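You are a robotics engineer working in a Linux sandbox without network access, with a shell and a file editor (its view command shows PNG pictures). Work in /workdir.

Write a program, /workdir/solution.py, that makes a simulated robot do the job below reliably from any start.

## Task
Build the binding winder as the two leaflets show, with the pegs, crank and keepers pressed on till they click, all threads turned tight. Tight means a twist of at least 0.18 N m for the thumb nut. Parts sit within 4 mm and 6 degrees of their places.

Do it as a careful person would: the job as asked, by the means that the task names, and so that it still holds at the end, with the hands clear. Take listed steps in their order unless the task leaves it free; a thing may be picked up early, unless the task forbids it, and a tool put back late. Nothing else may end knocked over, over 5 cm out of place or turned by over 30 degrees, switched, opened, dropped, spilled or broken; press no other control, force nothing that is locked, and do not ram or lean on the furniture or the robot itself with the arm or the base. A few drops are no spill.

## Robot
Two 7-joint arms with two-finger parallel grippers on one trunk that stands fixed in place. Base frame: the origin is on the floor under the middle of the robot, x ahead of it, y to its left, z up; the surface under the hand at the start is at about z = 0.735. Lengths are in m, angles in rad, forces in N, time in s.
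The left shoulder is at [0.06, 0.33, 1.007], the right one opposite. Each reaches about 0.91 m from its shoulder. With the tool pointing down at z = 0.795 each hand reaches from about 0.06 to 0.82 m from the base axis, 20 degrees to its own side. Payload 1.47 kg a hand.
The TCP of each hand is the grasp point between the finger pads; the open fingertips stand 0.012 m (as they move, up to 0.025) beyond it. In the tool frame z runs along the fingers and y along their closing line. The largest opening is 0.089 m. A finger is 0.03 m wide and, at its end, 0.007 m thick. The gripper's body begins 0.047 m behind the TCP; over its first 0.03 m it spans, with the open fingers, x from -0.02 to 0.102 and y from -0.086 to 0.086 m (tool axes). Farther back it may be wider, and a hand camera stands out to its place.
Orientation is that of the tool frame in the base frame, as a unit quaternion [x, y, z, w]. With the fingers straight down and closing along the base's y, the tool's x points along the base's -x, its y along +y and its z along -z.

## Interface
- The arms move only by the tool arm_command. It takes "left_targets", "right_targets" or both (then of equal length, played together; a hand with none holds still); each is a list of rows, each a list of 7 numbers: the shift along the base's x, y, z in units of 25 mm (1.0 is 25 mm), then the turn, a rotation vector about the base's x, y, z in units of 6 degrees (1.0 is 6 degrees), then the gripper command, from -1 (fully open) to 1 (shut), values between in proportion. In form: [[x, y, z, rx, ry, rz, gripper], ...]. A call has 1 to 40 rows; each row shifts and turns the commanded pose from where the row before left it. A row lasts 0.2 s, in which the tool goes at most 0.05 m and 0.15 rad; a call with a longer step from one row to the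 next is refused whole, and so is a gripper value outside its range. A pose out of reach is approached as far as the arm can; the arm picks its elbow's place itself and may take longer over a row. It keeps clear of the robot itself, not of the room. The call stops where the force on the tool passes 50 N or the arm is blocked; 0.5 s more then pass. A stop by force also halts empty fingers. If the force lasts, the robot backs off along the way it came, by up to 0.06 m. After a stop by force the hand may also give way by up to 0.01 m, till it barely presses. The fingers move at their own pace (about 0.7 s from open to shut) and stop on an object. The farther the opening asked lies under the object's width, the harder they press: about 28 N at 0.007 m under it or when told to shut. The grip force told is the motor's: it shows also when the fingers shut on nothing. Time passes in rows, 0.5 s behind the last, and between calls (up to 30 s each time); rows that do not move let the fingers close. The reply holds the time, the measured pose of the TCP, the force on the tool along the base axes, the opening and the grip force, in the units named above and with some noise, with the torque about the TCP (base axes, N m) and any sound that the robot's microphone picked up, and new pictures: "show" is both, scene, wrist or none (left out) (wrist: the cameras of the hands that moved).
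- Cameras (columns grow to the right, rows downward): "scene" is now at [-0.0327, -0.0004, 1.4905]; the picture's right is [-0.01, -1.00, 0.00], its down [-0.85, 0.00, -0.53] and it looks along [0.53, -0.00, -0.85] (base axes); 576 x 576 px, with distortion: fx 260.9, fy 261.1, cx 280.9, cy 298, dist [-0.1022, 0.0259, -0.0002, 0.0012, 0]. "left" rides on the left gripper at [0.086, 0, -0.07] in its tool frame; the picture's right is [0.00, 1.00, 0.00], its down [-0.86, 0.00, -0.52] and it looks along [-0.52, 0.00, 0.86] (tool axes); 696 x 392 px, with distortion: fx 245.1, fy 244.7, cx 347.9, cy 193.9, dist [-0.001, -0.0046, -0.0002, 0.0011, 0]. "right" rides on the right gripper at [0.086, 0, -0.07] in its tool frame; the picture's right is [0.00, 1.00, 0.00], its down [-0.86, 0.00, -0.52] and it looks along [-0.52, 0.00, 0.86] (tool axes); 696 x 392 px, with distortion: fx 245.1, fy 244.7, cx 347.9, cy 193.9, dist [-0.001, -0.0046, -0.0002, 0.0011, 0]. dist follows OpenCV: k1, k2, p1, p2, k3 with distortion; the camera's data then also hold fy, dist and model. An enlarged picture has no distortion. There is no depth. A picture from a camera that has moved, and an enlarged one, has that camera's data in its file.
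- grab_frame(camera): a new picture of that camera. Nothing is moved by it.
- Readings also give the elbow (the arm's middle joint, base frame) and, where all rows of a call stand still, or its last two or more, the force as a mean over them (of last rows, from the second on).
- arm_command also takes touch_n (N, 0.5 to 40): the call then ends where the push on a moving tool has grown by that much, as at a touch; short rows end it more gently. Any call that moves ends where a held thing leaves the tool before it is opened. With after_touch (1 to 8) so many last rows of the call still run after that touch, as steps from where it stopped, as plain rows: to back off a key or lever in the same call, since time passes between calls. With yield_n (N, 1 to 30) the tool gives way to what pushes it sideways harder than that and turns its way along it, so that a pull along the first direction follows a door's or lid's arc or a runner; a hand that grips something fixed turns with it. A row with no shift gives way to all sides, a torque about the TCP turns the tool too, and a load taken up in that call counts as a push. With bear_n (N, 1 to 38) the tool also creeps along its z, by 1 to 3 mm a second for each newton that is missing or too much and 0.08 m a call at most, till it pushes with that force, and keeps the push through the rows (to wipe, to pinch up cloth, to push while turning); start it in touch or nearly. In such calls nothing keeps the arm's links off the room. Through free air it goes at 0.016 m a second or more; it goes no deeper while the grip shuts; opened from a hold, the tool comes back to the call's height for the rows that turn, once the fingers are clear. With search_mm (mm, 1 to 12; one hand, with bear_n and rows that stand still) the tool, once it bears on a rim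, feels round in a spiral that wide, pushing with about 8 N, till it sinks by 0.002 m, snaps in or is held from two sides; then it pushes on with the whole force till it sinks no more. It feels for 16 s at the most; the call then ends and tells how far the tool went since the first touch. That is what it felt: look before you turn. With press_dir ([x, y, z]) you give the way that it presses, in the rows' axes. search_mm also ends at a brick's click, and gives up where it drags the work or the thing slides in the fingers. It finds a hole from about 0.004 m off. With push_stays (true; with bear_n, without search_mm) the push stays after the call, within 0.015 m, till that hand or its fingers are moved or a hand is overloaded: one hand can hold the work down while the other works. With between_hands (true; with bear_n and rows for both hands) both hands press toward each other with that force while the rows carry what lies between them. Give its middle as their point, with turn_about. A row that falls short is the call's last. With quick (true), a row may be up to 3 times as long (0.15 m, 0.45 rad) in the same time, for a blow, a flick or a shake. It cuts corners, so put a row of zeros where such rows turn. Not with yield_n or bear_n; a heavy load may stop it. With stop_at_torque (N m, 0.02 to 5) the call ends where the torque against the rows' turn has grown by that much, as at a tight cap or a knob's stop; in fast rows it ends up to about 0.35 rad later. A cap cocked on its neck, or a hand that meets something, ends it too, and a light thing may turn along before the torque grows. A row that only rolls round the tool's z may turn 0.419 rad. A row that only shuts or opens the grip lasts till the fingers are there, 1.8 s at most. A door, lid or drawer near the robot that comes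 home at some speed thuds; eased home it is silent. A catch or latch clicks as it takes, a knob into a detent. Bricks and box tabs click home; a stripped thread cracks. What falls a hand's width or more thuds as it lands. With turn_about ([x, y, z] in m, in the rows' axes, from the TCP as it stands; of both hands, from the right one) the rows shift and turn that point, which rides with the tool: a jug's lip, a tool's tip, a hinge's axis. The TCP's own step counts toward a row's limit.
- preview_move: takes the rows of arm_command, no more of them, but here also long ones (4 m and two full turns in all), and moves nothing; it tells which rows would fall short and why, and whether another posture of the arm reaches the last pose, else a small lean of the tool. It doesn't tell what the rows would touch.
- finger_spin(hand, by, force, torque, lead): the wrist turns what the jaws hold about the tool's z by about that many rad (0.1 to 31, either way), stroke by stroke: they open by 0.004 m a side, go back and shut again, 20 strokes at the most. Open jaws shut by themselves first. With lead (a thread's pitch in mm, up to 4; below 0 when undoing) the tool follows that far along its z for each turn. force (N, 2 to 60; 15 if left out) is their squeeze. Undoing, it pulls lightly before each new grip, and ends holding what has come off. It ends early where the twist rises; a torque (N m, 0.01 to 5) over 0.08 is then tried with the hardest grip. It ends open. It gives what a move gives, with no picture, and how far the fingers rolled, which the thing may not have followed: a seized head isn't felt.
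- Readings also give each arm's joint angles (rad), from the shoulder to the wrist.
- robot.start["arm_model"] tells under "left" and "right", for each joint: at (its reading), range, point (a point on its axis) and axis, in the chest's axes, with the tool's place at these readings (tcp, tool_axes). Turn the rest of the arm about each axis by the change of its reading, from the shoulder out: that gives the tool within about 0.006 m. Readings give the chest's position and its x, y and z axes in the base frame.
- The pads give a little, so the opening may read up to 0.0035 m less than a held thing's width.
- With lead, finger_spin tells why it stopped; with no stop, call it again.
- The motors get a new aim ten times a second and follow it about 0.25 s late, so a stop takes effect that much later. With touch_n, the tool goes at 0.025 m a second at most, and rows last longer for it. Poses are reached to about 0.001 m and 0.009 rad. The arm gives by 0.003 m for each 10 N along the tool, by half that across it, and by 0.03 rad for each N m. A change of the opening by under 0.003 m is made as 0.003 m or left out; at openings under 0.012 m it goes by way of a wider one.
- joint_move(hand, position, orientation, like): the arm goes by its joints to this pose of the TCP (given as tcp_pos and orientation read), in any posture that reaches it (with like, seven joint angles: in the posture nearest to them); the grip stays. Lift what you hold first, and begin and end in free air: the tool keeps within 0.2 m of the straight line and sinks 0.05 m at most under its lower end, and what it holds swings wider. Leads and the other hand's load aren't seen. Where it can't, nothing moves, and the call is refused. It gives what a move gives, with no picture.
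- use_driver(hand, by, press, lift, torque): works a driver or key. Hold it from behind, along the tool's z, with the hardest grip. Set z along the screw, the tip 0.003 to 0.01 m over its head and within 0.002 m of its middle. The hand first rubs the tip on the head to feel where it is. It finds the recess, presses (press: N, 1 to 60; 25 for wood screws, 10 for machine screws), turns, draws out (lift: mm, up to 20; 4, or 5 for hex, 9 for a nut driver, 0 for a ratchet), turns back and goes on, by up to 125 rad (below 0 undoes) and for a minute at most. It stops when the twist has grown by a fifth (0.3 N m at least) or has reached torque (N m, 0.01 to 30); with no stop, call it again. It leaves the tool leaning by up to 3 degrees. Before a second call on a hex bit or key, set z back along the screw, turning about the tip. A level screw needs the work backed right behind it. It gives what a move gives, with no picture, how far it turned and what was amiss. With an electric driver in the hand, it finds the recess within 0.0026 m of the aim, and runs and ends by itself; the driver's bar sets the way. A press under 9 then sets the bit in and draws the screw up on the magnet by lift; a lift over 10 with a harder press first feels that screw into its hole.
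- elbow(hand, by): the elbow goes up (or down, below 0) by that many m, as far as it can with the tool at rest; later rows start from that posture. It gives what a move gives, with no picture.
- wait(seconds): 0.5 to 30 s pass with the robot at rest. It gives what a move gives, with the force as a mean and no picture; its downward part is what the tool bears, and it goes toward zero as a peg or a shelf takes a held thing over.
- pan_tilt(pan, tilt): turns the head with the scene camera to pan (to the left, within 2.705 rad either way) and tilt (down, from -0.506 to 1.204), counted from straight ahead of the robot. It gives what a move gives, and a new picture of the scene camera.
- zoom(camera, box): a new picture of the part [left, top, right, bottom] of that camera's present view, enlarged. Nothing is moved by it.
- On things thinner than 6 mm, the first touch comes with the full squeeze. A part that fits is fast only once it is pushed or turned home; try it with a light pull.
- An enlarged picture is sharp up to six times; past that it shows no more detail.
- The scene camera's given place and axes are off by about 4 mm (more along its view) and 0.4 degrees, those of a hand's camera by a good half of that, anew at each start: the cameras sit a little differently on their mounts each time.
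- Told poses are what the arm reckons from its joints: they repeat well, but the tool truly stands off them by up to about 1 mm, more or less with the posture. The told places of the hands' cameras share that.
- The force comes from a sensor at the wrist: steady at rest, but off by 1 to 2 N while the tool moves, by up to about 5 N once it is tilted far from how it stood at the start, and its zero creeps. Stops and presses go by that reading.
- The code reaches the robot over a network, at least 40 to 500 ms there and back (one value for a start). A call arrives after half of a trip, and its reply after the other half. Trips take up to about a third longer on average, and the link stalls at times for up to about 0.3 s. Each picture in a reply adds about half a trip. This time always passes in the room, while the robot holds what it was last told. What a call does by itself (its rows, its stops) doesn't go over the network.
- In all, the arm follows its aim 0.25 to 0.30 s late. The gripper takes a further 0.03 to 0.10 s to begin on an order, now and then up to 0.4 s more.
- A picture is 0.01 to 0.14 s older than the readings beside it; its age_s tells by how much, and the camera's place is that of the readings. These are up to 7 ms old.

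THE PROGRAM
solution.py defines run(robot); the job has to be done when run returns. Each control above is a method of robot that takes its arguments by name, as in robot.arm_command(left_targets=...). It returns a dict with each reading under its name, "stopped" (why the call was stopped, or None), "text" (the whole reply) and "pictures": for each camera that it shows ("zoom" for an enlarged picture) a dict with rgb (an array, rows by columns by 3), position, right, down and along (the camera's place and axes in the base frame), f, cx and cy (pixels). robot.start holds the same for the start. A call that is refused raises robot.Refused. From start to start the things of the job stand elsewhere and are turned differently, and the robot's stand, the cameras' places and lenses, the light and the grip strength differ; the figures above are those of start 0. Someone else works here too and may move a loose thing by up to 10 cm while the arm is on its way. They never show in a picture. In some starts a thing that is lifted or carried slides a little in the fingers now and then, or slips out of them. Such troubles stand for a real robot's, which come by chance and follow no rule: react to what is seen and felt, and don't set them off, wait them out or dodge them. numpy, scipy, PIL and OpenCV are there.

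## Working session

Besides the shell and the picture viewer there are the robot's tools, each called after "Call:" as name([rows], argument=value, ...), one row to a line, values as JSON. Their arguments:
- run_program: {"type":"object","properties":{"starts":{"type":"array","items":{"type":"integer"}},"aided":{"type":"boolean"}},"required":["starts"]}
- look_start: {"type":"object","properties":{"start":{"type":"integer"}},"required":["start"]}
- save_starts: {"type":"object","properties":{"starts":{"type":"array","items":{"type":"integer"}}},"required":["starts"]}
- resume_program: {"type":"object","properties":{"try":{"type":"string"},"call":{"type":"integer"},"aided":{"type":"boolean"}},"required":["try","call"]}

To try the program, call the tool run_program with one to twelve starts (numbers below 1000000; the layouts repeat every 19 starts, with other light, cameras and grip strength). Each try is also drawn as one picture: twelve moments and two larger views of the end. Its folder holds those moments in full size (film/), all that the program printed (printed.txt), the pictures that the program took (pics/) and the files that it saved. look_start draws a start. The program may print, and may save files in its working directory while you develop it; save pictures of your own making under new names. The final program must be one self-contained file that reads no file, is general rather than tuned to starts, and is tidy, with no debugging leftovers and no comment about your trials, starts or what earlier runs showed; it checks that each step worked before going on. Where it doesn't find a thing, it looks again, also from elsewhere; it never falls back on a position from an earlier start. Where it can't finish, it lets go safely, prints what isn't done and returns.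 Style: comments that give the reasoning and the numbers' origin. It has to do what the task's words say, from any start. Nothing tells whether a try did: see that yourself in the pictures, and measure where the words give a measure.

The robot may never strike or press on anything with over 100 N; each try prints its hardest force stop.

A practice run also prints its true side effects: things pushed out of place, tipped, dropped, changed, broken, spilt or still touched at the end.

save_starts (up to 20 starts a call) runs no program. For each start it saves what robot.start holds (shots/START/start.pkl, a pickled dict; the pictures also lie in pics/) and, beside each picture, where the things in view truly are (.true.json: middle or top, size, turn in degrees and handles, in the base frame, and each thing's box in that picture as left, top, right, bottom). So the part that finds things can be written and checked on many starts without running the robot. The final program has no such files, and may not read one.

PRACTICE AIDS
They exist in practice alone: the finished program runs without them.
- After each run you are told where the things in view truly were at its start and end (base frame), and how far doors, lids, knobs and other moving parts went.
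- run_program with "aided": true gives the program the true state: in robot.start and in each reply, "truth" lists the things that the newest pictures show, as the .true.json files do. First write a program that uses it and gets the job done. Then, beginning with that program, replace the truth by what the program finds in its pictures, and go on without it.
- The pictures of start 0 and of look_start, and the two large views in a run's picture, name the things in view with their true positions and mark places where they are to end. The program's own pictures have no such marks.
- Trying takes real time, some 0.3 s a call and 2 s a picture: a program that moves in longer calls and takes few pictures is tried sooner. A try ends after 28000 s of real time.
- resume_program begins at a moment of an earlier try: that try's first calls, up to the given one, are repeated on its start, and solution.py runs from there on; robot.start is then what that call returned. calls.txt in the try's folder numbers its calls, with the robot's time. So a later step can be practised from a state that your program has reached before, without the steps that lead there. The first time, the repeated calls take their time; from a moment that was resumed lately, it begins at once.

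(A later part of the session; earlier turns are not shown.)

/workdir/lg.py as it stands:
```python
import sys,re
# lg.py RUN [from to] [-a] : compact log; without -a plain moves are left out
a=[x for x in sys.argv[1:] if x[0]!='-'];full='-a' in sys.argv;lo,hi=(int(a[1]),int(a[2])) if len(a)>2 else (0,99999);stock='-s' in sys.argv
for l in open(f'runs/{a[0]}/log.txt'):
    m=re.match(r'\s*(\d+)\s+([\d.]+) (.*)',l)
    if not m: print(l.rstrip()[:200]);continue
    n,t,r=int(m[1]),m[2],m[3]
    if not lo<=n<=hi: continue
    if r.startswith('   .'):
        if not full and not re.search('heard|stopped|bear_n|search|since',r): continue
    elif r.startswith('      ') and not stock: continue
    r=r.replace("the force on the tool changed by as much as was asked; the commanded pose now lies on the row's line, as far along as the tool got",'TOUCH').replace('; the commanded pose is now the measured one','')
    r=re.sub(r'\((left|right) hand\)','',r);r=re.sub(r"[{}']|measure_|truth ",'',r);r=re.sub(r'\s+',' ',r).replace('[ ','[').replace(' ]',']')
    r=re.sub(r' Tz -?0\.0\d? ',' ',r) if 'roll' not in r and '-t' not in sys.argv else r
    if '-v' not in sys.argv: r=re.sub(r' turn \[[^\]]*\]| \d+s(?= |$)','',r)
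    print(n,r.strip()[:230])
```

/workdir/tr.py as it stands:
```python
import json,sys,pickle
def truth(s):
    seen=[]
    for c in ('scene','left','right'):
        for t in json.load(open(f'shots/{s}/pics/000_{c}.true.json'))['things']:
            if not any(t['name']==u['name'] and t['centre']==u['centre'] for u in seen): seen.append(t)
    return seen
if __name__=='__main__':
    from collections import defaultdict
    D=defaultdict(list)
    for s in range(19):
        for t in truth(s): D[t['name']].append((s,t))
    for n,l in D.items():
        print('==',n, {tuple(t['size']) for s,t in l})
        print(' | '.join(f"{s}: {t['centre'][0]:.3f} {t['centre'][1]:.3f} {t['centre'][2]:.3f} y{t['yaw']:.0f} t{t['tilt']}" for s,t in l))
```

```bash
cd /workdir; cat src/g_arm.py; cat dv.py rs.py rp.py
```

```text
# ---------------------------------------------------------------------------------------------
# The arms.  Lengths and limits are those of robot.start["arm_model"], with all joints at zero.
# ---------------------------------------------------------------------------------------------

SHOULDER = {"left": np.array([0.06, 0.33, 1.007]), "right": np.array([0.06, -0.33, 1.007])}
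SIDE = {"left": 1, "right": -1}
OTHER = {"left": "right", "right": "left"}
JOINT_SIGN = {"left": np.array([-1.0, 1, -1, 1, -1, 1, -1]), "right": np.ones(7)}
JOINT_LOW = np.array([-3.054, -2.024, -3.054, -0.052, -3.054, -1.658, -3.054])
JOINT_HIGH = np.array([3.054, 2.059, 3.054, 3.159, 3.054, 3.106, 3.054])
UPPER_ARM, FOREARM, WRIST = np.array([0.0525, 0, 0.293]), np.array([-0.0775, 0, 0.3425]), np.array([-0.076, 0, 0.2468])
JOINT_STIFFNESS = np.array([1500, 1500, 1000, 1000, 1000, 800, 800])    # N m/rad, from the tool's drift under a push
STRETCHED = 0.3998              # the elbow's angle when upper arm and forearm are in line
FLANGE_TO_TOOL = np.diag([-1.0, -1, 1])
# Balls that enclose upper arm, elbow, forearm and wrist; arm_balls gives their middles.
BALL_RADII = np.array([0.075, 0.075, 0.075, 0.085, 0.06, 0.055, 0.055, 0.06, 0.05, 0.045])
CAMERA_MOUNT = pose(np.c_[EY, unit([-0.8566, 0, -0.516]), unit([-0.516, 0, 0.8566])], (0.0856, 0, -0.07))


def about(axis, angles):
    """Rotations about y (axis 1) or z (axis 2), for an array of angles."""
    i, j = (axis + 1) % 3, (axis + 2) % 3
    R = np.zeros(np.shape(angles) + (3, 3))
    R[..., axis, axis] = 1
    R[..., i, i] = R[..., j, j] = np.cos(angles)
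    R[..., j, i] = np.sin(angles)
    R[..., i, j] = -R[..., j, i]
    return R


def links(hand, q):
    """Each link's rotation, and the places of elbow, wrist and TCP.  q may hold many postures."""
    q = np.asarray(q) * JOINT_SIGN[hand]
    R = list(itertools.accumulate((about(2 - k % 2, q[..., k]) for k in range(7)), np.matmul))
    elbow = SHOULDER[hand] + R[2] @ UPPER_ARM
    wrist = elbow + R[3] @ FOREARM
    return R, elbow, wrist, wrist + R[5] @ WRIST


def tool_at(hand, q):
    R, _, _, tcp = links(hand, q)
    return pose(R[6] @ FLANGE_TO_TOOL, tcp)


def arm_balls(hand, q):
    R, elbow, wrist, tcp = links(hand, q)
    upper = [SHOULDER[hand] + (elbow - SHOULDER[hand]) * share for share in (0, 0.33, 0.66, 1)]
    lower = [wrist - R[3][..., 2] * back for back in (0.26, 0.17, 0.085, 0)]
    return np.stack(upper + lower + [tcp - R[5][..., 2] * back for back in (0.25, 0.195)], -2)


def postures(hand, T):
    """Postures that reach a tool pose.  With the last joint given, the others follow in closed form."""
    q7 = np.linspace(-2.95, 2.95, 149)
    R6 = T[:3, :3] @ FLANGE_TO_TOOL @ about(2, -q7)
    to_wrist = T[:3, 3] - R6 @ WRIST - SHOULDER[hand]
    a, b = norm(UPPER_ARM), norm(FOREARM)
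    bend = ((to_wrist ** 2).sum(1) - a * a - b * b) / (2 * a * b)
    q4 = STRETCHED + np.arccos(np.clip(bend, -1, 1))
    in_forearm = about(1, -q4) @ UPPER_ARM + FOREARM
    in_wrist = np.einsum("nji,nj->ni", R6, to_wrist)
    ratio = in_forearm[:, 2] / np.maximum(np.hypot(in_wrist[:, 0], in_wrist[:, 2]), 1e-9)
    good = (np.abs(bend) < 0.97) & (np.abs(ratio) < 1)
    q7, R6, to_wrist, q4, in_forearm, in_wrist, ratio = (
        x[good] for x in (q7, R6, to_wrist, q4, in_forearm, in_wrist, ratio))
    found = []
    for wrist_side in (1, -1):
        q6 = np.arctan2(-in_wrist[:, 0], in_wrist[:, 2]) + wrist_side * np.arccos(ratio)
        R5 = R6 @ about(1, -q6)
        v = np.einsum("nji,nj->ni", R5, to_wrist)
        q5 = np.arctan2(0, in_forearm[:, 0]) - np.arctan2(v[:, 1], v[:, 0])
        R3 = R5 @ about(2, -q5) @ about(1, -q4)
        for s in (1, -1):
            found.append(np.c_[np.arctan2(s * R3[:, 1, 2], s * R3[:, 0, 2]), s * np.arccos(np.clip(R3[:, 2, 2], -1, 1)),
                               np.arctan2(s * R3[:, 2, 1], -s * R3[:, 2, 0]), q4, q5, q6, q7])
    Q = wrap(np.vstack(found)) * JOINT_SIGN[hand]
    return Q[((Q > JOINT_LOW + 0.1) & (Q < JOINT_HIGH - 0.1)).all(1)]


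def strain(hand, Q):
    """How awkward postures are: best with the elbow up, untwisted, and away from limits and a stretched arm."""
    room = np.minimum(Q - JOINT_LOW, JOINT_HIGH - Q)
    return (4 * (1.3 - links(hand, Q)[1][..., 2]) + 0.15 * Q[..., 2] ** 2 + 0.06 * Q[..., 4] ** 2 + 0.05 * Q[..., 0] ** 2
            + 4 * (np.maximum(0, 0.45 - room) ** 2).sum(-1) + 3 * np.maximum(0, STRETCHED + 0.7 - Q[..., 3]) ** 2)


def easiest_posture(hand, T):
    Q = postures(hand, T)
    return Q[strain(hand, Q).argmin()]


# Parked here, an arm is out of the other's way and of the head camera's view of the table, and off the wall.
PARKED = {"left": easiest_posture("left", tool_down((0.33, 0.38, 1.18), -35 * DEG)),
          "right": easiest_posture("right", tool_down((0.33, -0.31, 1.18), 35 * DEG))}


def jacobian(hand, q):
    """The tool's shift and turn for each joint's turn."""
    R, elbow, wrist, tcp = links(hand, q)
    axes = np.array([R[k][:, 2 - k % 2] for k in range(7)]) * JOINT_SIGN[hand][:, None]
    levers = tcp - np.array([SHOULDER[hand]] * 3 + [elbow, wrist, wrist, tcp])
    return np.hstack([np.cross(axes, levers), axes]).T


def give(hand, q, force):
    """The shift and turn by which the arm yields to a force: in its joints, and as the task says in its tool."""
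    J, R = jacobian(hand, q), tool_at(hand, q)[:3, :3]
    in_tool = R @ (np.array([0.15, 0.15, 0.3]) * MM * (force @ R))
    return J / JOINT_STIFFNESS @ J[:3].T @ force + np.r_[in_tool, 0, 0, 0]


def follow(hand, q, T):
    """The posture near q that reaches a nearby tool pose; None if that runs into a limit."""
    for _ in range(12):
        R, _, _, tcp = links(hand, q)
        miss = np.r_[T[:3, 3] - tcp, 0.3 * cv2.Rodrigues(T[:3, :3] @ FLANGE_TO_TOOL @ R[6].T)[0].ravel()]
        if norm(miss) < 0.5 * MM:
            inside = (q > JOINT_LOW + 0.08).all() and (q < JOINT_HIGH - 0.08).all()
            return q if inside and q[3] > STRETCHED + 0.22 else None
        J = jacobian(hand, q) * np.repeat([1, 0.3], 3)[:, None]
        step = J.T @ np.linalg.solve(J @ J.T + 1e-4 * np.eye(6), miss)
        q = q + step * min(1, 0.4 / norm(step))
    return None


# ---------------------------------------------------------------------------------------------
# The grippers
# ---------------------------------------------------------------------------------------------

FULL_OPENING = 0.0888


def fingertip(width):
    """How far the fingertips stand beyond the TCP: they swing forward on 55 mm links as they close."""
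    return 0.012 + np.sqrt(0.055 ** 2 - (0.035465 - (FULL_OPENING - width) / 2) ** 2) - 0.042039


class Hull:
    """Convex pieces, each with a margin, packed for testing many points at once."""

    def __init__(self, solids, margins):
        self.solids, self.margins = solids, margins
        self.corners = np.vstack([s.corners for s in solids])
        self.corner_margins = np.repeat(margins, [len(s.corners) for s in solids])
        self.low, self.high = self.corners.min(0) - max(margins), self.corners.max(0) + max(margins)
        self.normals = np.vstack([s.normals for s in solids])
        self.offsets = np.concatenate([s.offsets + m for s, m in zip(solids, margins)])
        self.starts = np.cumsum([0] + [len(s.offsets) for s in solids[:-1]])

    def gaps(self, points):
        return np.maximum.reduceat(self.normals @ points.T - self.offsets[:, None], self.starts).min(0)

    def gap(self, points, limit):
        """The least distance to any of the points, up to the limit."""
        points = points[((points > self.low - limit) & (points < self.high + limit)).all(1)]
        return min(limit, self.gaps(points).min()) if len(points) else limit


def bracket(outline, half_width, side=1):
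    return Solid([(x, side * y, z) for x in (-half_width, half_width) for y, z in outline])


GRIPPER_BODY = [
    Solid([(a * x, b * y, z) for a in (-1, 1) for b in (-1, 1)
           for x, y, z in ((20, 32, -47), (24, 51, -75), (37.5, 51, -110), (37.5, 45, -150))]),
    lathe([(39, -150), (53, -158), (53, -172), (39, -182)], sides=8),
    cuboid((-58, -30), (-22, 22), (-120, -82)),
    Solid([(x, y, z) for y in (-14, 14) for x, z in ((75, -78), (96, -66), (110, -87), (88, -101), (30, -132), (30, -115))])]


@functools.lru_cache(maxsize=None)
def gripper_mm(width):
    half, tip = width / 2, fingertip(width * MM) / MM
    knuckle = np.interp(width, (0, 30, 89), (53, 66, 86)), np.interp(width, (0, 30, 89), (-36, -44, -68))
    solids, margins = [], []
    for side in (-1, 1):
        solids += [bracket([(half, tip), (half + 6.8, tip), (half + 6.8, tip - 40), (half, tip - 40)], 15.5, side),
                   bracket([(half + 3, tip - 7), (half + 7, tip - 7), (half + 13, tip - 11), (half + 13, tip - 42),
                            (half + 3, tip - 42)], 9, side),
                   bracket([(half + 4, tip - 41), (half + 17, tip - 39), (half + 32, tip - 55), knuckle, (45, -95),
                            (15, -75)], 11, side)]
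        margins += [0, 0, 1.5 * MM]
    return Hull(solids + GRIPPER_BODY, margins + [3 * MM] * len(GRIPPER_BODY))


def gripper(width):
    """The gripper at this opening, in the tool's frame."""
    return gripper_mm(int(np.clip(round(width / MM), 0, 88)))


LIMBS = 4


def arm_pieces(hand, q, width, tool):
    """An arm's limbs and then its gripper as (solid, pose), for telling what they hide in a picture."""
    rays = np.array([unit(d) for d in itertools.product((-1, 0, 1), repeat=3) if any(d)])
    balls = [middle + rays * 1.15 * radius for middle, radius in zip(arm_balls(hand, q), BALL_RADII)]
    shoulder = SHOULDER[hand] + np.vstack([rays * 0.12, rays * 0.08 - 0.3 * UP])
    limbs = [shoulder] + [np.vstack(balls[a:b]) for a, b in ((0, 4), (3, 8), (7, 10))]
    return [(Solid(limb / MM), np.eye(4)) for limb in limbs] + [(solid, tool) for solid in gripper(width).solids]


# ---------------------------------------------------------------------------------------------
# Clearances
# ---------------------------------------------------------------------------------------------

# The table ends this far from the board's middle.  Behind its ends are a wall (right) and another table's things (left).
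TABLE_END = 0.625


class Room:
    """What one hand has to keep clear of: the things (but for those left out), the furniture and the other arm.

    The margins shrink with care, from 1 down to 0.
    """

    def __init__(self, world, left_out=(), other_arm=None, extra=(), care=1.0):
        self.care = care
        placed = [(thing.shape, thing.T) for thing in world.things if thing not in left_out] + list(extra)
        self.clouds = [carry(T, shape.skin) for shape, T in placed]
        # Large flat pieces are tested against the gripper's corners too, which could slip between skin points.
        large = [(SHAPES["board"].solids[0], world.board)] + [
            (shape.solids[0], T) for shape, T in placed if len(shape.solids) == 1 and shape.radius > 0.1]
        self.large = [(solid, inverse(T)) for solid, T in large]
        self.leaflets = [(solid, inverse(T)) for solid, T in world.leaflets]
        self.across = inverse(world.board)[0]
        self.balls, self.radii = np.zeros((0, 3)), np.zeros(0)
        if other_arm:
            hand, q, width = other_arm
            self.balls, self.radii = arm_balls(hand, q), BALL_RADII
            edges = np.vstack([solid.edges for solid in gripper(width).solids])
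            self.clouds.append(carry(tool_at(hand, q), along_edges(edges, 6 * MM)[0]))
        self.coarse = np.vstack([np.zeros((1, 3))] + [cloud[::12] for cloud in self.clouds])
        self.centres = np.array([(cloud.min(0) + cloud.max(0)) / 2 for cloud in self.clouds]).reshape(-1, 3)
        self.sizes = np.array([np.linalg.norm(cloud - c, axis=1).max() for cloud, c in zip(self.clouds, self.centres)])

    def furniture_gap(self, points):
        """Distances to the leaflets (with up to 8 mm for how well they are known), the wall and the next table's things."""
        sideways = points @ self.across[:3] + self.across[3]
        gaps = [TABLE_END - sideways, np.maximum(TABLE_END + 0.035 + sideways, points[..., 2] - 1.02)]
        return np.min(gaps + [solid.gap(carry(back, points)) - (12 * self.care - 4) * MM for solid, back in self.leaflets], 0)

    def floor_gap(self, hull, T):
        corners = carry(T, hull.corners)
        gaps = np.min([corners[:, 2] - TABLE_Z] + [solid.gap(carry(back, corners)) for solid, back in self.large], 0)
        return (gaps - hull.corner_margins).min()

    def things_gap(self, hull, T, limit):
        """The hull's distance from everything but the floor, up to the limit."""
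        back = inverse(T)
        gap = min(limit, (self.furniture_gap(carry(T, hull.corners)) - hull.corner_margins).min())
        if len(self.balls):
            gap = min(gap, (hull.gaps(carry(back, self.balls)) - self.radii).min())
        for k in np.nonzero(hull.gaps(carry(back, self.centres)) < self.sizes + limit)[0]:
            gap = min(gap, hull.gap(carry(back, self.clouds[k]), limit))
        return gap

    def way_gap(self, way):
        """The least gap over (hull, pose) pairs, up to 10 mm; 0 if it is too small to go by."""
        (hull, T), least, limit = way[0], (0.3 + 1.7 * self.care) * MM, 10 * MM
        if hull.gap(carry(inverse(T), self.coarse), least) < least:
            return 0
        for hull, T in way:
            limit = self.things_gap(hull, T, limit)
            if limit < least:
                return 0
        return limit

    def arm_gap(self, hand, q):
        """The least distance of the arm's links from anything; q may hold many postures."""
        balls = arm_balls(hand, q)
        gaps = np.minimum(self.furniture_gap(balls), balls[..., 2] - BOARD_Z) - BALL_RADII
        gaps[..., 0] = 1            # the shoulder stays where it is
        gap = gaps.min(-1)
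        for centre, radius in [*zip(self.balls, self.radii), (np.array([-0.03, 0, 1.0]), 0.16),
                               (np.array([-0.03, 0, 1.25]), 0.13), (np.array([-0.05, 0, 1.47]), 0.11)]:
            gap = np.minimum(gap, (np.linalg.norm(balls - centre, axis=-1) - BALL_RADII - radius).min(-1))
        if np.ndim(q) == 1:
            distances = np.linalg.norm(self.coarse - balls[4:, None], axis=-1).min(1)
            gap = min(gap, (distances - BALL_RADII[4:]).min())
        return gap

    def posture(self, hand, path, near=None):
        """The best posture for the first tool pose from which the arm can follow the others, and its cost."""
        Q = postures(hand, path[0])
        Q = Q[self.arm_gap(hand, Q) > 0.01] if len(Q) else Q
        if not len(Q):
            return None
        costs = strain(hand, Q) + (0 if near is None else 0.05 * ((Q - near) ** 2).sum(1))
        for _ in range(4):
            k = costs.argmin()
            if costs[k] > 6:
                break
            q, worst = Q[k], 0
            for T in path:
                q = follow(hand, q, T)
                if q is None or self.arm_gap(hand, q) < 0.004:
                    break
                worst = max(worst, strain(hand, q))
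            else:
                return Q[k], (costs[k] + worst) / 2
            costs = np.where(np.abs(Q - Q[k]).max(1) < 0.35, np.inf, costs)
        return None

    def stance(self, hand, candidates, width, stand_off):
        """Of (cost, tool pose) pairs, the best that the empty hand gets to along its fingers: (cost, pose, first posture)."""
        hull, best = gripper(width), None
        for cost, T in sorted(candidates, key=lambda c: c[0]):
            if best and cost > best[0]:
                break
            way = [shifted(T, -T[:3, 2] * stand_off * share) for share in (0, 0.3, 0.6, 1)]
            gap = self.floor_gap(hull, T) > MM and self.way_gap([(hull, P) for P in way])
            posture = gap and self.posture(hand, [way[-1], T])
            if posture and (best is None or cost + 4 * MM / gap + 0.6 * posture[1] < best[0]):
                best = cost + 4 * MM / gap + 0.6 * posture[1], T, posture[0]
        return best


# ---------------------------------------------------------------------------------------------
# Routes through free air.  joint_move turns all joints evenly from one posture to the next.
# ---------------------------------------------------------------------------------------------

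def between(a, b):
    return a + np.linspace(0, 1, 3 + int(np.abs(b - a).sum() / 0.07))[:, None] * (b - a)


def short_legs(hand, a, b):
    """Stops on the way from a to b, so that no leg bows out or sinks by as much as joint_move forbids."""
    tcp = links(hand, between(a, b))[3]
    bow = np.linalg.norm(tcp - np.linspace(tcp[0], tcp[-1], len(tcp)), axis=1).max()
    if bow < 0.13 and tcp[:, 2].min() > min(tcp[0, 2], tcp[-1, 2]) - 0.03 and np.abs(b - a).max() < 2.9:
        return [b]
    return short_legs(hand, a, (a + b) / 2) + short_legs(hand, (a + b) / 2, b)


def find_route(room, hand, start, goal, hull, chance, detour=False):
    """Postures that lead from start to goal, the hull 25 mm clear of all once it is away from the ends; or None."""
    def gap(q):
        T = tool_at(hand, q)
        return min(room.floor_gap(hull, T), room.things_gap(hull, T, 0.03), room.arm_gap(hand, q) + 0.012)

    def corners(q):
        return carry(tool_at(hand, q), hull.corners[::6])

    ends = [(corners(q), gap(q) - 1.5 * MM) for q in (start, goal)]

    def wanted(q):
        return min(0.025, *(least + 0.15 * np.linalg.norm(corners(q) - end, axis=1).max() for end, least in ends))

    @functools.lru_cache(maxsize=None)
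    def clear(a, b):
        steps = between(np.array(a), np.array(b))
        return all(gap(q) > wanted(q) for first in (2, 0, 1, 3) for q in steps[first::4])

    def ways_out(q):
        T = tool_at(hand, q)
        inward = unit((SHOULDER[hand] - T[:3, 3]) * (1, 1, 0))
        shifts = (0.07 * UP, 0.16 * UP, 0.1 * UP + 0.08 * inward, 0.06 * UP - 0.08 * T[:3, 2], -0.06 * T[:3, 2])
        return [[]] + [[out] for out in (follow(hand, q, shifted(T, shift)) for shift in shifts) if out is not None]

    outs = sorted(itertools.product(ways_out(start), ways_out(goal)), key=lambda o: len(o[0]) + len(o[1]))
    middle = (start + goal) / 2
    vias = [[], [(middle + PARKED[hand]) / 2], [PARKED[hand]]] + [
        [np.clip(middle + (PARKED[hand] - middle) * chance.random() + chance.normal(0, 0.4, 7), JOINT_LOW + 0.2, JOINT_HIGH - 0.2)]
        for _ in range(60)]
    for via, (out, back) in itertools.product(vias[3:] if detour else vias, outs):
        stops = [start, *out, *via, *back, goal]
        if all(clear(tuple(a), tuple(b)) for a, b in zip(stops, stops[1:])):
            return [stop for a, b in zip(stops, stops[1:]) for stop in short_legs(hand, a, b)]
    return None
import sys,pickle,time,numpy as np,cv2
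from lib import *
from tr import truth
np.set_printoptions(precision=2,suppress=True,linewidth=160)
NAME={'winder base':'base','forked upright':'upright','reel axle':'axle','binding roll':'roll','reel disc':'disc','fork keeper':'keeper','guide peg':'peg','thumb nut':'nut','red crank':'crank','winder project board':'board','spindle rest block':'block','leaflet':'leaflet','reel leaflet':'reel leaflet'}
def view_of(camera,p): return View(camera,p['rgb'],camera_pose(p),p['f'],(p['cx'],p['cy']))
def shots(run): return pickle.load(open(f'runs/{run}/shots.pkl','rb'))
def overlay(view,items,size=420,pad=1.15,gain=1.0,crop=True):
    """items: (shape,T,others) ; crop round the first"""
    if crop:
        px=view.project(carry(items[0][1],items[0][0].corners));c=(px.min(0)+px.max(0))/2;r=(px.max(0)-px.min(0)).max()/2*pad+4
        k=size/(2*r);o=c-r;wh=(size,size)
    else: k=size/view.rgb.shape[1];o=np.zeros(2);wh=(size,int(view.rgb.shape[0]*k))
    im=cv2.warpAffine(view.rgb,np.c_[np.eye(2)*k,-o*k],wh,flags=cv2.INTER_CUBIC)
    im=(255*(im/255.)**(1/gain)).astype(np.uint8)
    for it in items:
        for p in visible_edges(view,*it)[1]:
            cv2.circle(im,tuple(int(x) for x in np.round((p-o)*k*16)),14,(0,255,0),-1,cv2.LINE_AA,4)
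    return im
def label(im,t): cv2.putText(im,str(t),(3,14),0,0.5,(255,255,0),1,cv2.LINE_AA);return im
def sheet(ims,cols,out='v/a.png'):
    h=max(i.shape[0] for i in ims);w=max(i.shape[1] for i in ims);rows=-(-len(ims)//cols);o=np.zeros((rows*h,cols*w,3),np.uint8)
    for k,i in enumerate(ims): o[k//cols*h:k//cols*h+i.shape[0],k%cols*w:k%cols*w+i.shape[1]]=i
    cv2.imwrite(out,o[...,::-1])
def tool_of(read,h): return pose(Rotation.from_quat(read[h+'_orientation']).as_matrix(),read[h+'_tcp_pos'])
MOUNT=pose(np.c_[[0,1,0],unit([-0.8566,0,-0.516]),unit([-0.516,0,0.8566])],[0.0856,0,-0.0701])
def wview(x,C=np.eye(4)):
    v=view_of(x['cam'],x['pic']);v.told=tool_of(x['read'],x['cam'])@MOUNT;v.T=v.told@C;return v
SURV=[('011',0),('011',1),('011',6),('011',7)]+[('012',s) for s in(21,23,24,27,28,29,30,31,33,34,35,37)]
def mosaic(r,s): return stitch([view_of('scene',x['pic']) for x in shots(f'{r}_start{s}') if x['tag']=='tile'])
def rect(v,O,ex,ey,w,h,res):
    g=np.stack(np.meshgrid(np.arange(int(w/res)),np.arange(int(h/res))),-1)*res
    return cv2.remap(v.rgb,v.project(O+g[...,:1]*ex+g[...,1:]*ey).astype(np.float32),None,cv2.INTER_LINEAR)
def world_of(l):
    D={**pickle.load(open('worlds0.pkl','rb')),**pickle.load(open('worlds1.pkl','rb'))}
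    B,L,TH=D[l];W=World(B,L);W.things=[Thing(k,T) for k,T in TH];return W
LAYOUTS=[0,1,2,4,5,6,7,8,9,10,11,12,14,15,16,18]
def describe(r):
    T=r.path[1];return f"{r.hand[0]} w{r.width*1000:.0f} tilt{angle_between(T[:3,2],-UP)/DEG:.0f} az{np.arctan2(T[1,2],T[0,2])/DEG:.0f} c{r.cost:.1f}"+(f" short{r.short*1000:.0f}" if r.short else "")+(" narrow" if r.opening-r.width<.01 else "")
import glob,json
def recs(run): return pickle.load(open(f'runs/{run}/rec.pkl','rb'))
def rviews(run,rec):
    Z=sorted(glob.glob(f'runs/{run}/pics/*_zoom.png'),key=lambda p:int(p.split('/')[-1].split('_')[0]));out=[]
    for p in rec['views']:
        rgb=cv2.imread(Z[p['call']-1])[...,::-1].copy() if p['call'] else cv2.imdecode(p['png'],1)
        v=View(p['camera'],rgb,p['T'],p['f'],p['centre']);v.screens=[(Solid(c/MM),T) for c,T in p['screens']];out.append(v)
    return out
def rworld(rec):
    w=rec['world'];W=World(w['board'],[(Solid(c/MM),T) for c,T in w['leaflets']]);W.things=[Thing(k,T) for k,T,_ in w['things']];return W
def rshow(run,ks,size=300,gain=1.3,pad=1.3):
    R=recs(run);ims=[]
    for k in ks:
        r=R[k];W=rworld(r);oth=() if r['name']=='measure_load' else W.pieces(W.things[r['index']])
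        for v in rviews(run,r):
            sh=SHAPES[r['kind']];px=v.project(carry(r['after'],sh.centre))
            if v.contains(px,-100): ims.append(label(overlay(v,[(sh,r['after'],oth)],size,pad,gain),f"M{k} {r['kind']}"))
    return ims
from dv import *
a=sys.argv[1:];sheet(rshow(a[0],[int(k) for k in a[3:]],int(a[2])),int(a[1]))
from dv import *
import types
# rp.py RUN... : replay measurement records with the present code, print error against truth
TN={v:k for k,v in NAME.items()}
def replay(run,r):
    W=rworld(r);L=Lookout.__new__(Lookout);L.world=W;t=W.things[r['index']];V=rviews(run,r)
    for o,(_,_,c) in zip(W.things,r['world']['things']):
        if c and o is not t and r['name']=='refind' and t.kind in FLATS and norm((o.middle-t.middle)[:2])<.09: o.put(o.T,t)
    try:
        if r['name']=='refind': ok=L.refind(V[0],t)
        elif r['name']=='measure_flat': ok=L.measure_flat(V,t)
        elif r['name']=='measure_load':
            H=types.SimpleNamespace(T=r['before']@inverse(r['offset']),width=r['width'],load=t);t.put(t.T,H);ok=L.measure_load(V,H)
        else:
            c=Thing('base',r['seat'][1]);S=r['seat'][0]
            if run.startswith('014') and t.kind!='keeper': S=shifted(S,UP*2*MM)
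            ok=L.measure_standing(V,t,Seat(t.kind,c,inverse(c.T)@S,0),*r['seat'][2])
    except Setback as e: ok=False
    return t,ok
def err(r,kind,T):
    L=[x for x in r['truth'] or [] if x['name']==TN.get(kind.split('+')[0].replace('reel','axle'))]
    m=carry(T,SHAPES[kind].centre if kind in TN else (0,0,.067))
    return min([(m-x['centre'])*1000 for x in L],key=norm) if L else None
if __name__=='__main__':
    G={};kinds=[a[1:] for a in sys.argv[1:] if a[0]=='+']
    for run in [a for a in sys.argv[1:] if a[0] not in '-+']:
        for k,r in enumerate(recs(run)):
            if r['name']=='plan' or r['n']<31 or (kinds and r['kind'] not in kinds): continue
            t,ok=replay(run,r);old=err(r,r['kind'],r['after'] if r['name']!='measure_load' else r['before']@inverse(r['offset'])@r['after']);new=err(r,r['kind'],t.T)
            if new is None: continue
            if ok is False or norm(new)>2.5 or '-v' in sys.argv: print(run,k,r['name'],r['kind'],ok,old,new)
            if ok is not False and norm(old)<6: G.setdefault((r['name'],r['kind']),[]).append(np.r_[old,new])
    for k,v in sorted(G.items()): v=np.array(v);print(k,len(v),'rms old',np.sqrt((v[:,:3]**2).mean(0)),'new',np.sqrt((v[:,3:]**2).mean(0)),'mean z',v[:,5].mean().round(1))
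```

```bash
cd /workdir; export OMP_NUM_THREADS=1; python3 rs.py 018_start3 4 400 32 33 34 35; python3 lg.py 018_start3 235 300 | cut -c1-230 | head -40
```

```text
238 PLAN M30 crank l w57 tilt13 az-111 c0.3 short0 open73 care1 -> l w57 tilt75 az-69 c1.2 short0 open73 care1 seat real 807
238 TAKE crank
245 M31 refind crank True share 0.73 moved [-0.1 -2.3 -0.6] | off [-0.7 -1.3 -0.3] tilt 90.9/90 yaw 165.3/165.0
254 INSERT crank
268 M32 load crank share 0.83 moved [0.1 0.2 -1.3] | off [-0.2 1.1 0.1] tilt 1.3/1 yaw 20.4/20.0
268 M33 flat block share 0.57 moved [-0.1 -5.4 0.1] | off [-1.5 -0.2 0.1] tilt 0.1/0 yaw 89.9/-90.0
268 M34 standing axle+nut True share 0.66 moved [-3. 4.2 -1.2] seat off [1.1 -0.9 -1.] | off [-0.6 1. -1.1] tilt 4.4/5 yaw 17.5/-39.0
274 . a l 16 touch_n: 4 [460.2 -164.7 874.] F [0.8, -0.4, 1.2] w 56.7 stopped in row 15 : TOUCH
275 . a l 5 touch_n: 7 [460.5 -165.1 873.9] F [0.6, 0.1, 2.1] w 56.7 stopped in row 5 : TOUCH
281 M35 standing crank False share -0.41 moved [0. 0. 0.] seat off [0.7 -1.7 1.9] | off [-8.1 -1.4 0.6] tilt 4.5/4 yaw 17.4/17.0
281 PRINT Trying again: the crank did not stay in its place
282 TAKE_STOCK
290 M36 refind base True share 0.88 moved [0.2 -0.3 -0.] | off [-0.3 0. 0.1] tilt 0.1/0 yaw 39.3/39.0
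290 M37 refind block True share 0.74 moved [0.9 -0.3 0.]
290 PLAN M38 crank r w22 tilt13 az-65 c0.3 short0 open38 care1 -> r w22 tilt11 az115 c0.3 short0 open38 care1 seat real 931
290 TAKE crank
293 M39 refind crank False share 0.10 moved [0. 0. 0.] | off [103.7 -40.1 -127.] tilt 19.9/4 yaw 28.8/17.0
297 M40 refind crank False share 0.09 moved [0. 0. 0.] | off [103.7 -40.1 -127.] tilt 19.9/4 yaw 28.8/17.0
297 PRINT Trying again: the crank is not where it was
298 TAKE_STOCK
```

View /workdir/v/a.png

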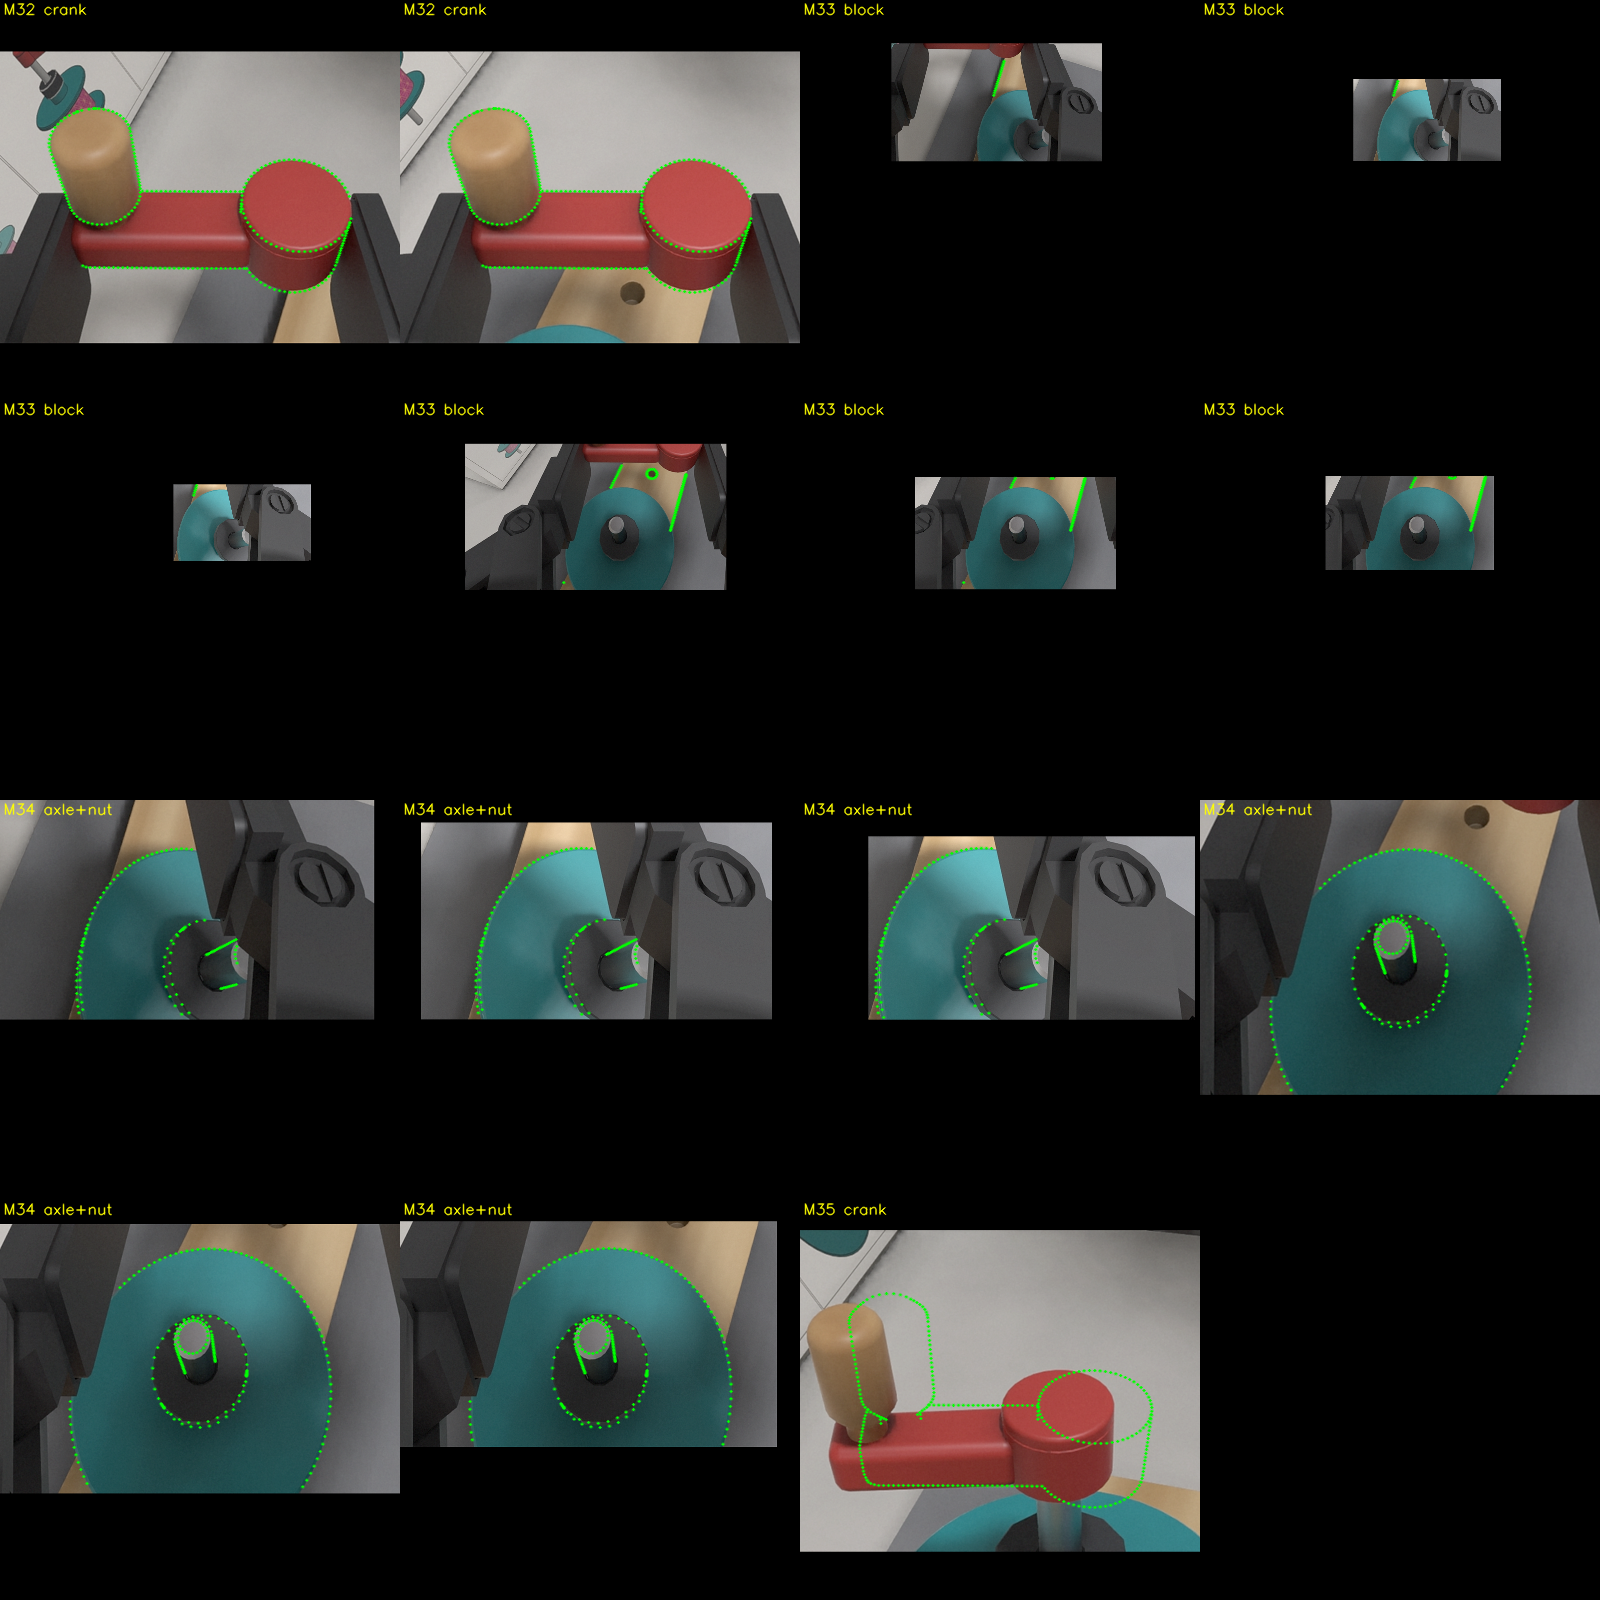

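```bash
cd /workdir; export OMP_NUM_THREADS=1; python3 lg.py 018_start1 30 260 | cut -c1-190 | grep -v "^ *[0-9]* \. " | grep -n -B4 -A3 "Trying" | head -40; echo; python3 lg.py 018_start0 270 312 -a -t | cut -c1-150
```

```text
13-73 M10 refind roll True share 0.82 moved [0.3 -1.2 -0.1] | off [0.4 -1.2 -0.1] tilt 0.0/0 yaw 2.6/-125.0
14-80 INSERT roll
15-92 M11 load roll share 0.83 moved [0.2 1.5 -0.] | off [-0.9 -0.3 -0.2] tilt 1.3/1 yaw -178.4/159.0
16-92 M12 flat block raised share -0.49 moved [0. 0. 0.] | off [-0.2 -0.1 0.2] tilt 0.5/0 yaw 90.2/-90.0
17:92 PRINT Trying again: the block is not where it was
18-93 TAKE_STOCK
19-100 M13 refind base True share 0.89 moved [-0. 0. 0.] | off [0.1 0. 0.1] tilt 0.1/0 yaw -2.6/-2.0
20-100 M14 refind block True share 0.74 moved [0.4 -0.1 -0.]
21-100 INSERT roll
22-111 M15 load roll share 0.84 moved [-0. 0. -0.1] | off [-0.9 -0.6 -0.3] tilt 0.6/0 yaw -176.9/160.0
23-111 M16 flat block raised share -0.50 moved [0. 0. 0.] | off [0.2 -0.2 0.2] tilt 0.1/0 yaw 90.0/-90.0
24:111 PRINT Trying again: the block is not where it was
25-112 TAKE_STOCK
26-119 M17 refind base True share 0.90 moved [-0. -0. 0.] | off [0.1 -0. 0.1] tilt 0.1/0 yaw -2.6/-2.0
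27-119 M18 refind block True share 0.74 moved [0. -0. 0.]

270 . a r 3 [520.2 -244.9 865.4] F [-0.8, 0.9, 0.3] Tz 0.02 w 29.3
271 . a r 3 [520.2 -245.1 865.4] F [-1.1, 1.1, 0.3] Tz 0.02 w 29.3
272 . a r 3 [519.9 -244.7 865.4] F [-1.0, 1.1, 0.2] Tz 0.02 w 29.3
273 . a r 3 [520.2 -244.7 865.4] F [-1.4, 1.4, 0.0] Tz 0.01 w 29.3
274 . a l 1 [514.6 -189.7 798.6] F [2.6, 1.0, 2.7] Tz -0.09 w 0.0
275 . a r 8 [521. -245.9 865.] F [1.1, -1.9, 0.7] Tz -0.01 w 30.7
276 . a l 4 bear_n: np.float64(5.3) [514. -189. 797.8] F [1.0, 2.3, 5.5] Tz -0.12 w 0.0
277 . a r 14 stop_at_torque: 0.07 [520.8 -245.8 865.2] F [0.9, -1.8, 1.3] Tz -0.01 w 30.4 stopped in row 5 : the torque grew by the amount asked
278 . a l 1 [515.2 -189. 801.9] F [1.2, 1.8, -1.1] Tz -0.14 w 0.0
279 . a r 10 [521.6 -246.6 865.3] F [0.8, -1.3, 0.3] Tz 0.0 w 30.4
280 . a l 6 bear_n: np.float64(13.3) [517.3 -189.1 797.3] F [-2.3, 7.9, 14.3] Tz -0.18 w 0.0
281 . a r 3 [520.8 -245.7 865.2] F [0.8, -0.5, 0.0] Tz 0.01 w 30.4
282 . a r 3 [520.9 -245.7 865.2] F [1.1, -1.0, 0.4] Tz 0.01 w 30.4
283 . a r 3 [520.7 -245.7 865.2] F [1.2, -1.3, 0.4] Tz 0.02 w 30.4
284 . a r 3 [521. -245.7 865.1] F [1.2, -1.0, 0.1] Tz 0.01 w 30.4
285 . a r 3 [521. -246. 865.1] F [-0.2, -0.3, 0.5] Tz 0.04 w 30.4
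286 . a r 3 [521.2 -245.9 865.1] F [0.9, -1.0, 0.2] Tz 0.02 w 30.4
287 . a r 3 [521.1 -245.8 865.1] F [1.5, -1.1, 0.3] Tz 0.02 w 30.4
288 . a l 1 [513.7 -189.3 797.7] F [1.7, 1.4, 2.1] Tz -0.1 w 0.0
289 . a r 8 [521.3 -246.1 865.3] F [0.9, -1.6, 0.5] Tz 0.0 w 31.2
290 . a l 4 bear_n: np.float64(5.3) [513.7 -189.2 797.6] F [0.3, 2.6, 5.2] Tz -0.13 w 0.0
291 . a r 14 stop_at_torque: 0.07 [521.6 -245.9 865.7] F [-0.6, -0.7, 2.0] Tz -0.02 w 31.2 stopped in row 6 : the torque grew by the amount asked
292 . a l 1 [515.9 -188.3 802.2] F [1.2, 1.8, -0.8] Tz -0.14 w 0.0
293 . a r 9 [522.3 -246.6 865.4] F [1.4, -1.3, 0.6] Tz 0.01 w 30.0
294 . a l 6 bear_n: np.float64(13.3) [518.8 -188.4 796.4] F [-2.2, 7.6, 14.1] Tz -0.17 w 0.0
295 . a r 3 [521.9 -245.8 865.2] F [2.2, -0.9, 0.7] Tz 0.01 w 30.0
296 . a r 3 [522.2 -245.6 865.2] F [1.5, -1.3, 0.3] Tz 0.02 w 30.0
297 . a r 3 [522.3 -245.9 865.2] F [1.6, 0.2, 0.6] Tz 0.02 w 30.0
298 . a r 3 [522.4 -246. 865.4] F [2.1, -1.2, 0.4] Tz 0.03 w 29.5
299 . a r 3 [522.4 -246.1 865.5] F [1.6, -1.6, 0.5] Tz 0.03 w 29.5
300 . a r 3 [522.4 -246.2 865.5] F [1.8, -1.8, 0.5] Tz 0.04 w 29.5
301 . a r 3 [522.5 -246.3 865.7] F [1.9, -2.1, 0.3] Tz 0.03 w 29.3
302 . a l 1 [513.3 -187.8 796.4] F [1.4, 2.2, 0.2] Tz -0.13 w 0.0
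303 . a r 9 [522.2 -246.4 865.7] F [1.2, -1.6, 0.1] Tz 0.02 w 30.7
304 . a l 4 bear_n: np.float64(5.3) [513.6 -187.6 795.9] F [0.5, 5.0, 5.3] Tz -0.09 w 0.0
305 . a r 14 stop_at_torque: 0.07 [521.7 -246.4 865.8] F [1.1, -2.1, 0.3] Tz 0.02 w 30.7 stopped in row 3 : the torque grew by the amount asked
306 . a l 1 [516. -189.6 804.1] F [1.1, 1.8, -0.8] Tz -0.12 w 0.0
307 . a r 7 [523.4 -247.6 872.] F [-0.7, -3.2, 10.1] Tz -0.01 w 9.2
307 PRINT Trying again: the fingers have lost the nut
308 . a l 6 [516.1 -136.8 831.1] F [1.1, 1.6, -1.0] Tz -0.12 w 0.0
309 . a r 1 [523.4 -247.6 872.1] F [0.6, -1.0, 0.3] Tz 0.01 w 19.6
310 . a r 7 [515.9 -246.7 925.1] F [0.7, -0.8, 0.4] Tz 0.0 w 19.6
310 TAKE_STOCK
311 . j l 0 [500. 68.4 1075.8] F [0.8, 1.5, -1.0] Tz -0.04 w 0.0 dq 0.03
312 . j l 0 [329.9 380.3 1179.8] F [0.4, -0.2, -0.3] Tz 0.0 w 0.0 dq 0.04
```

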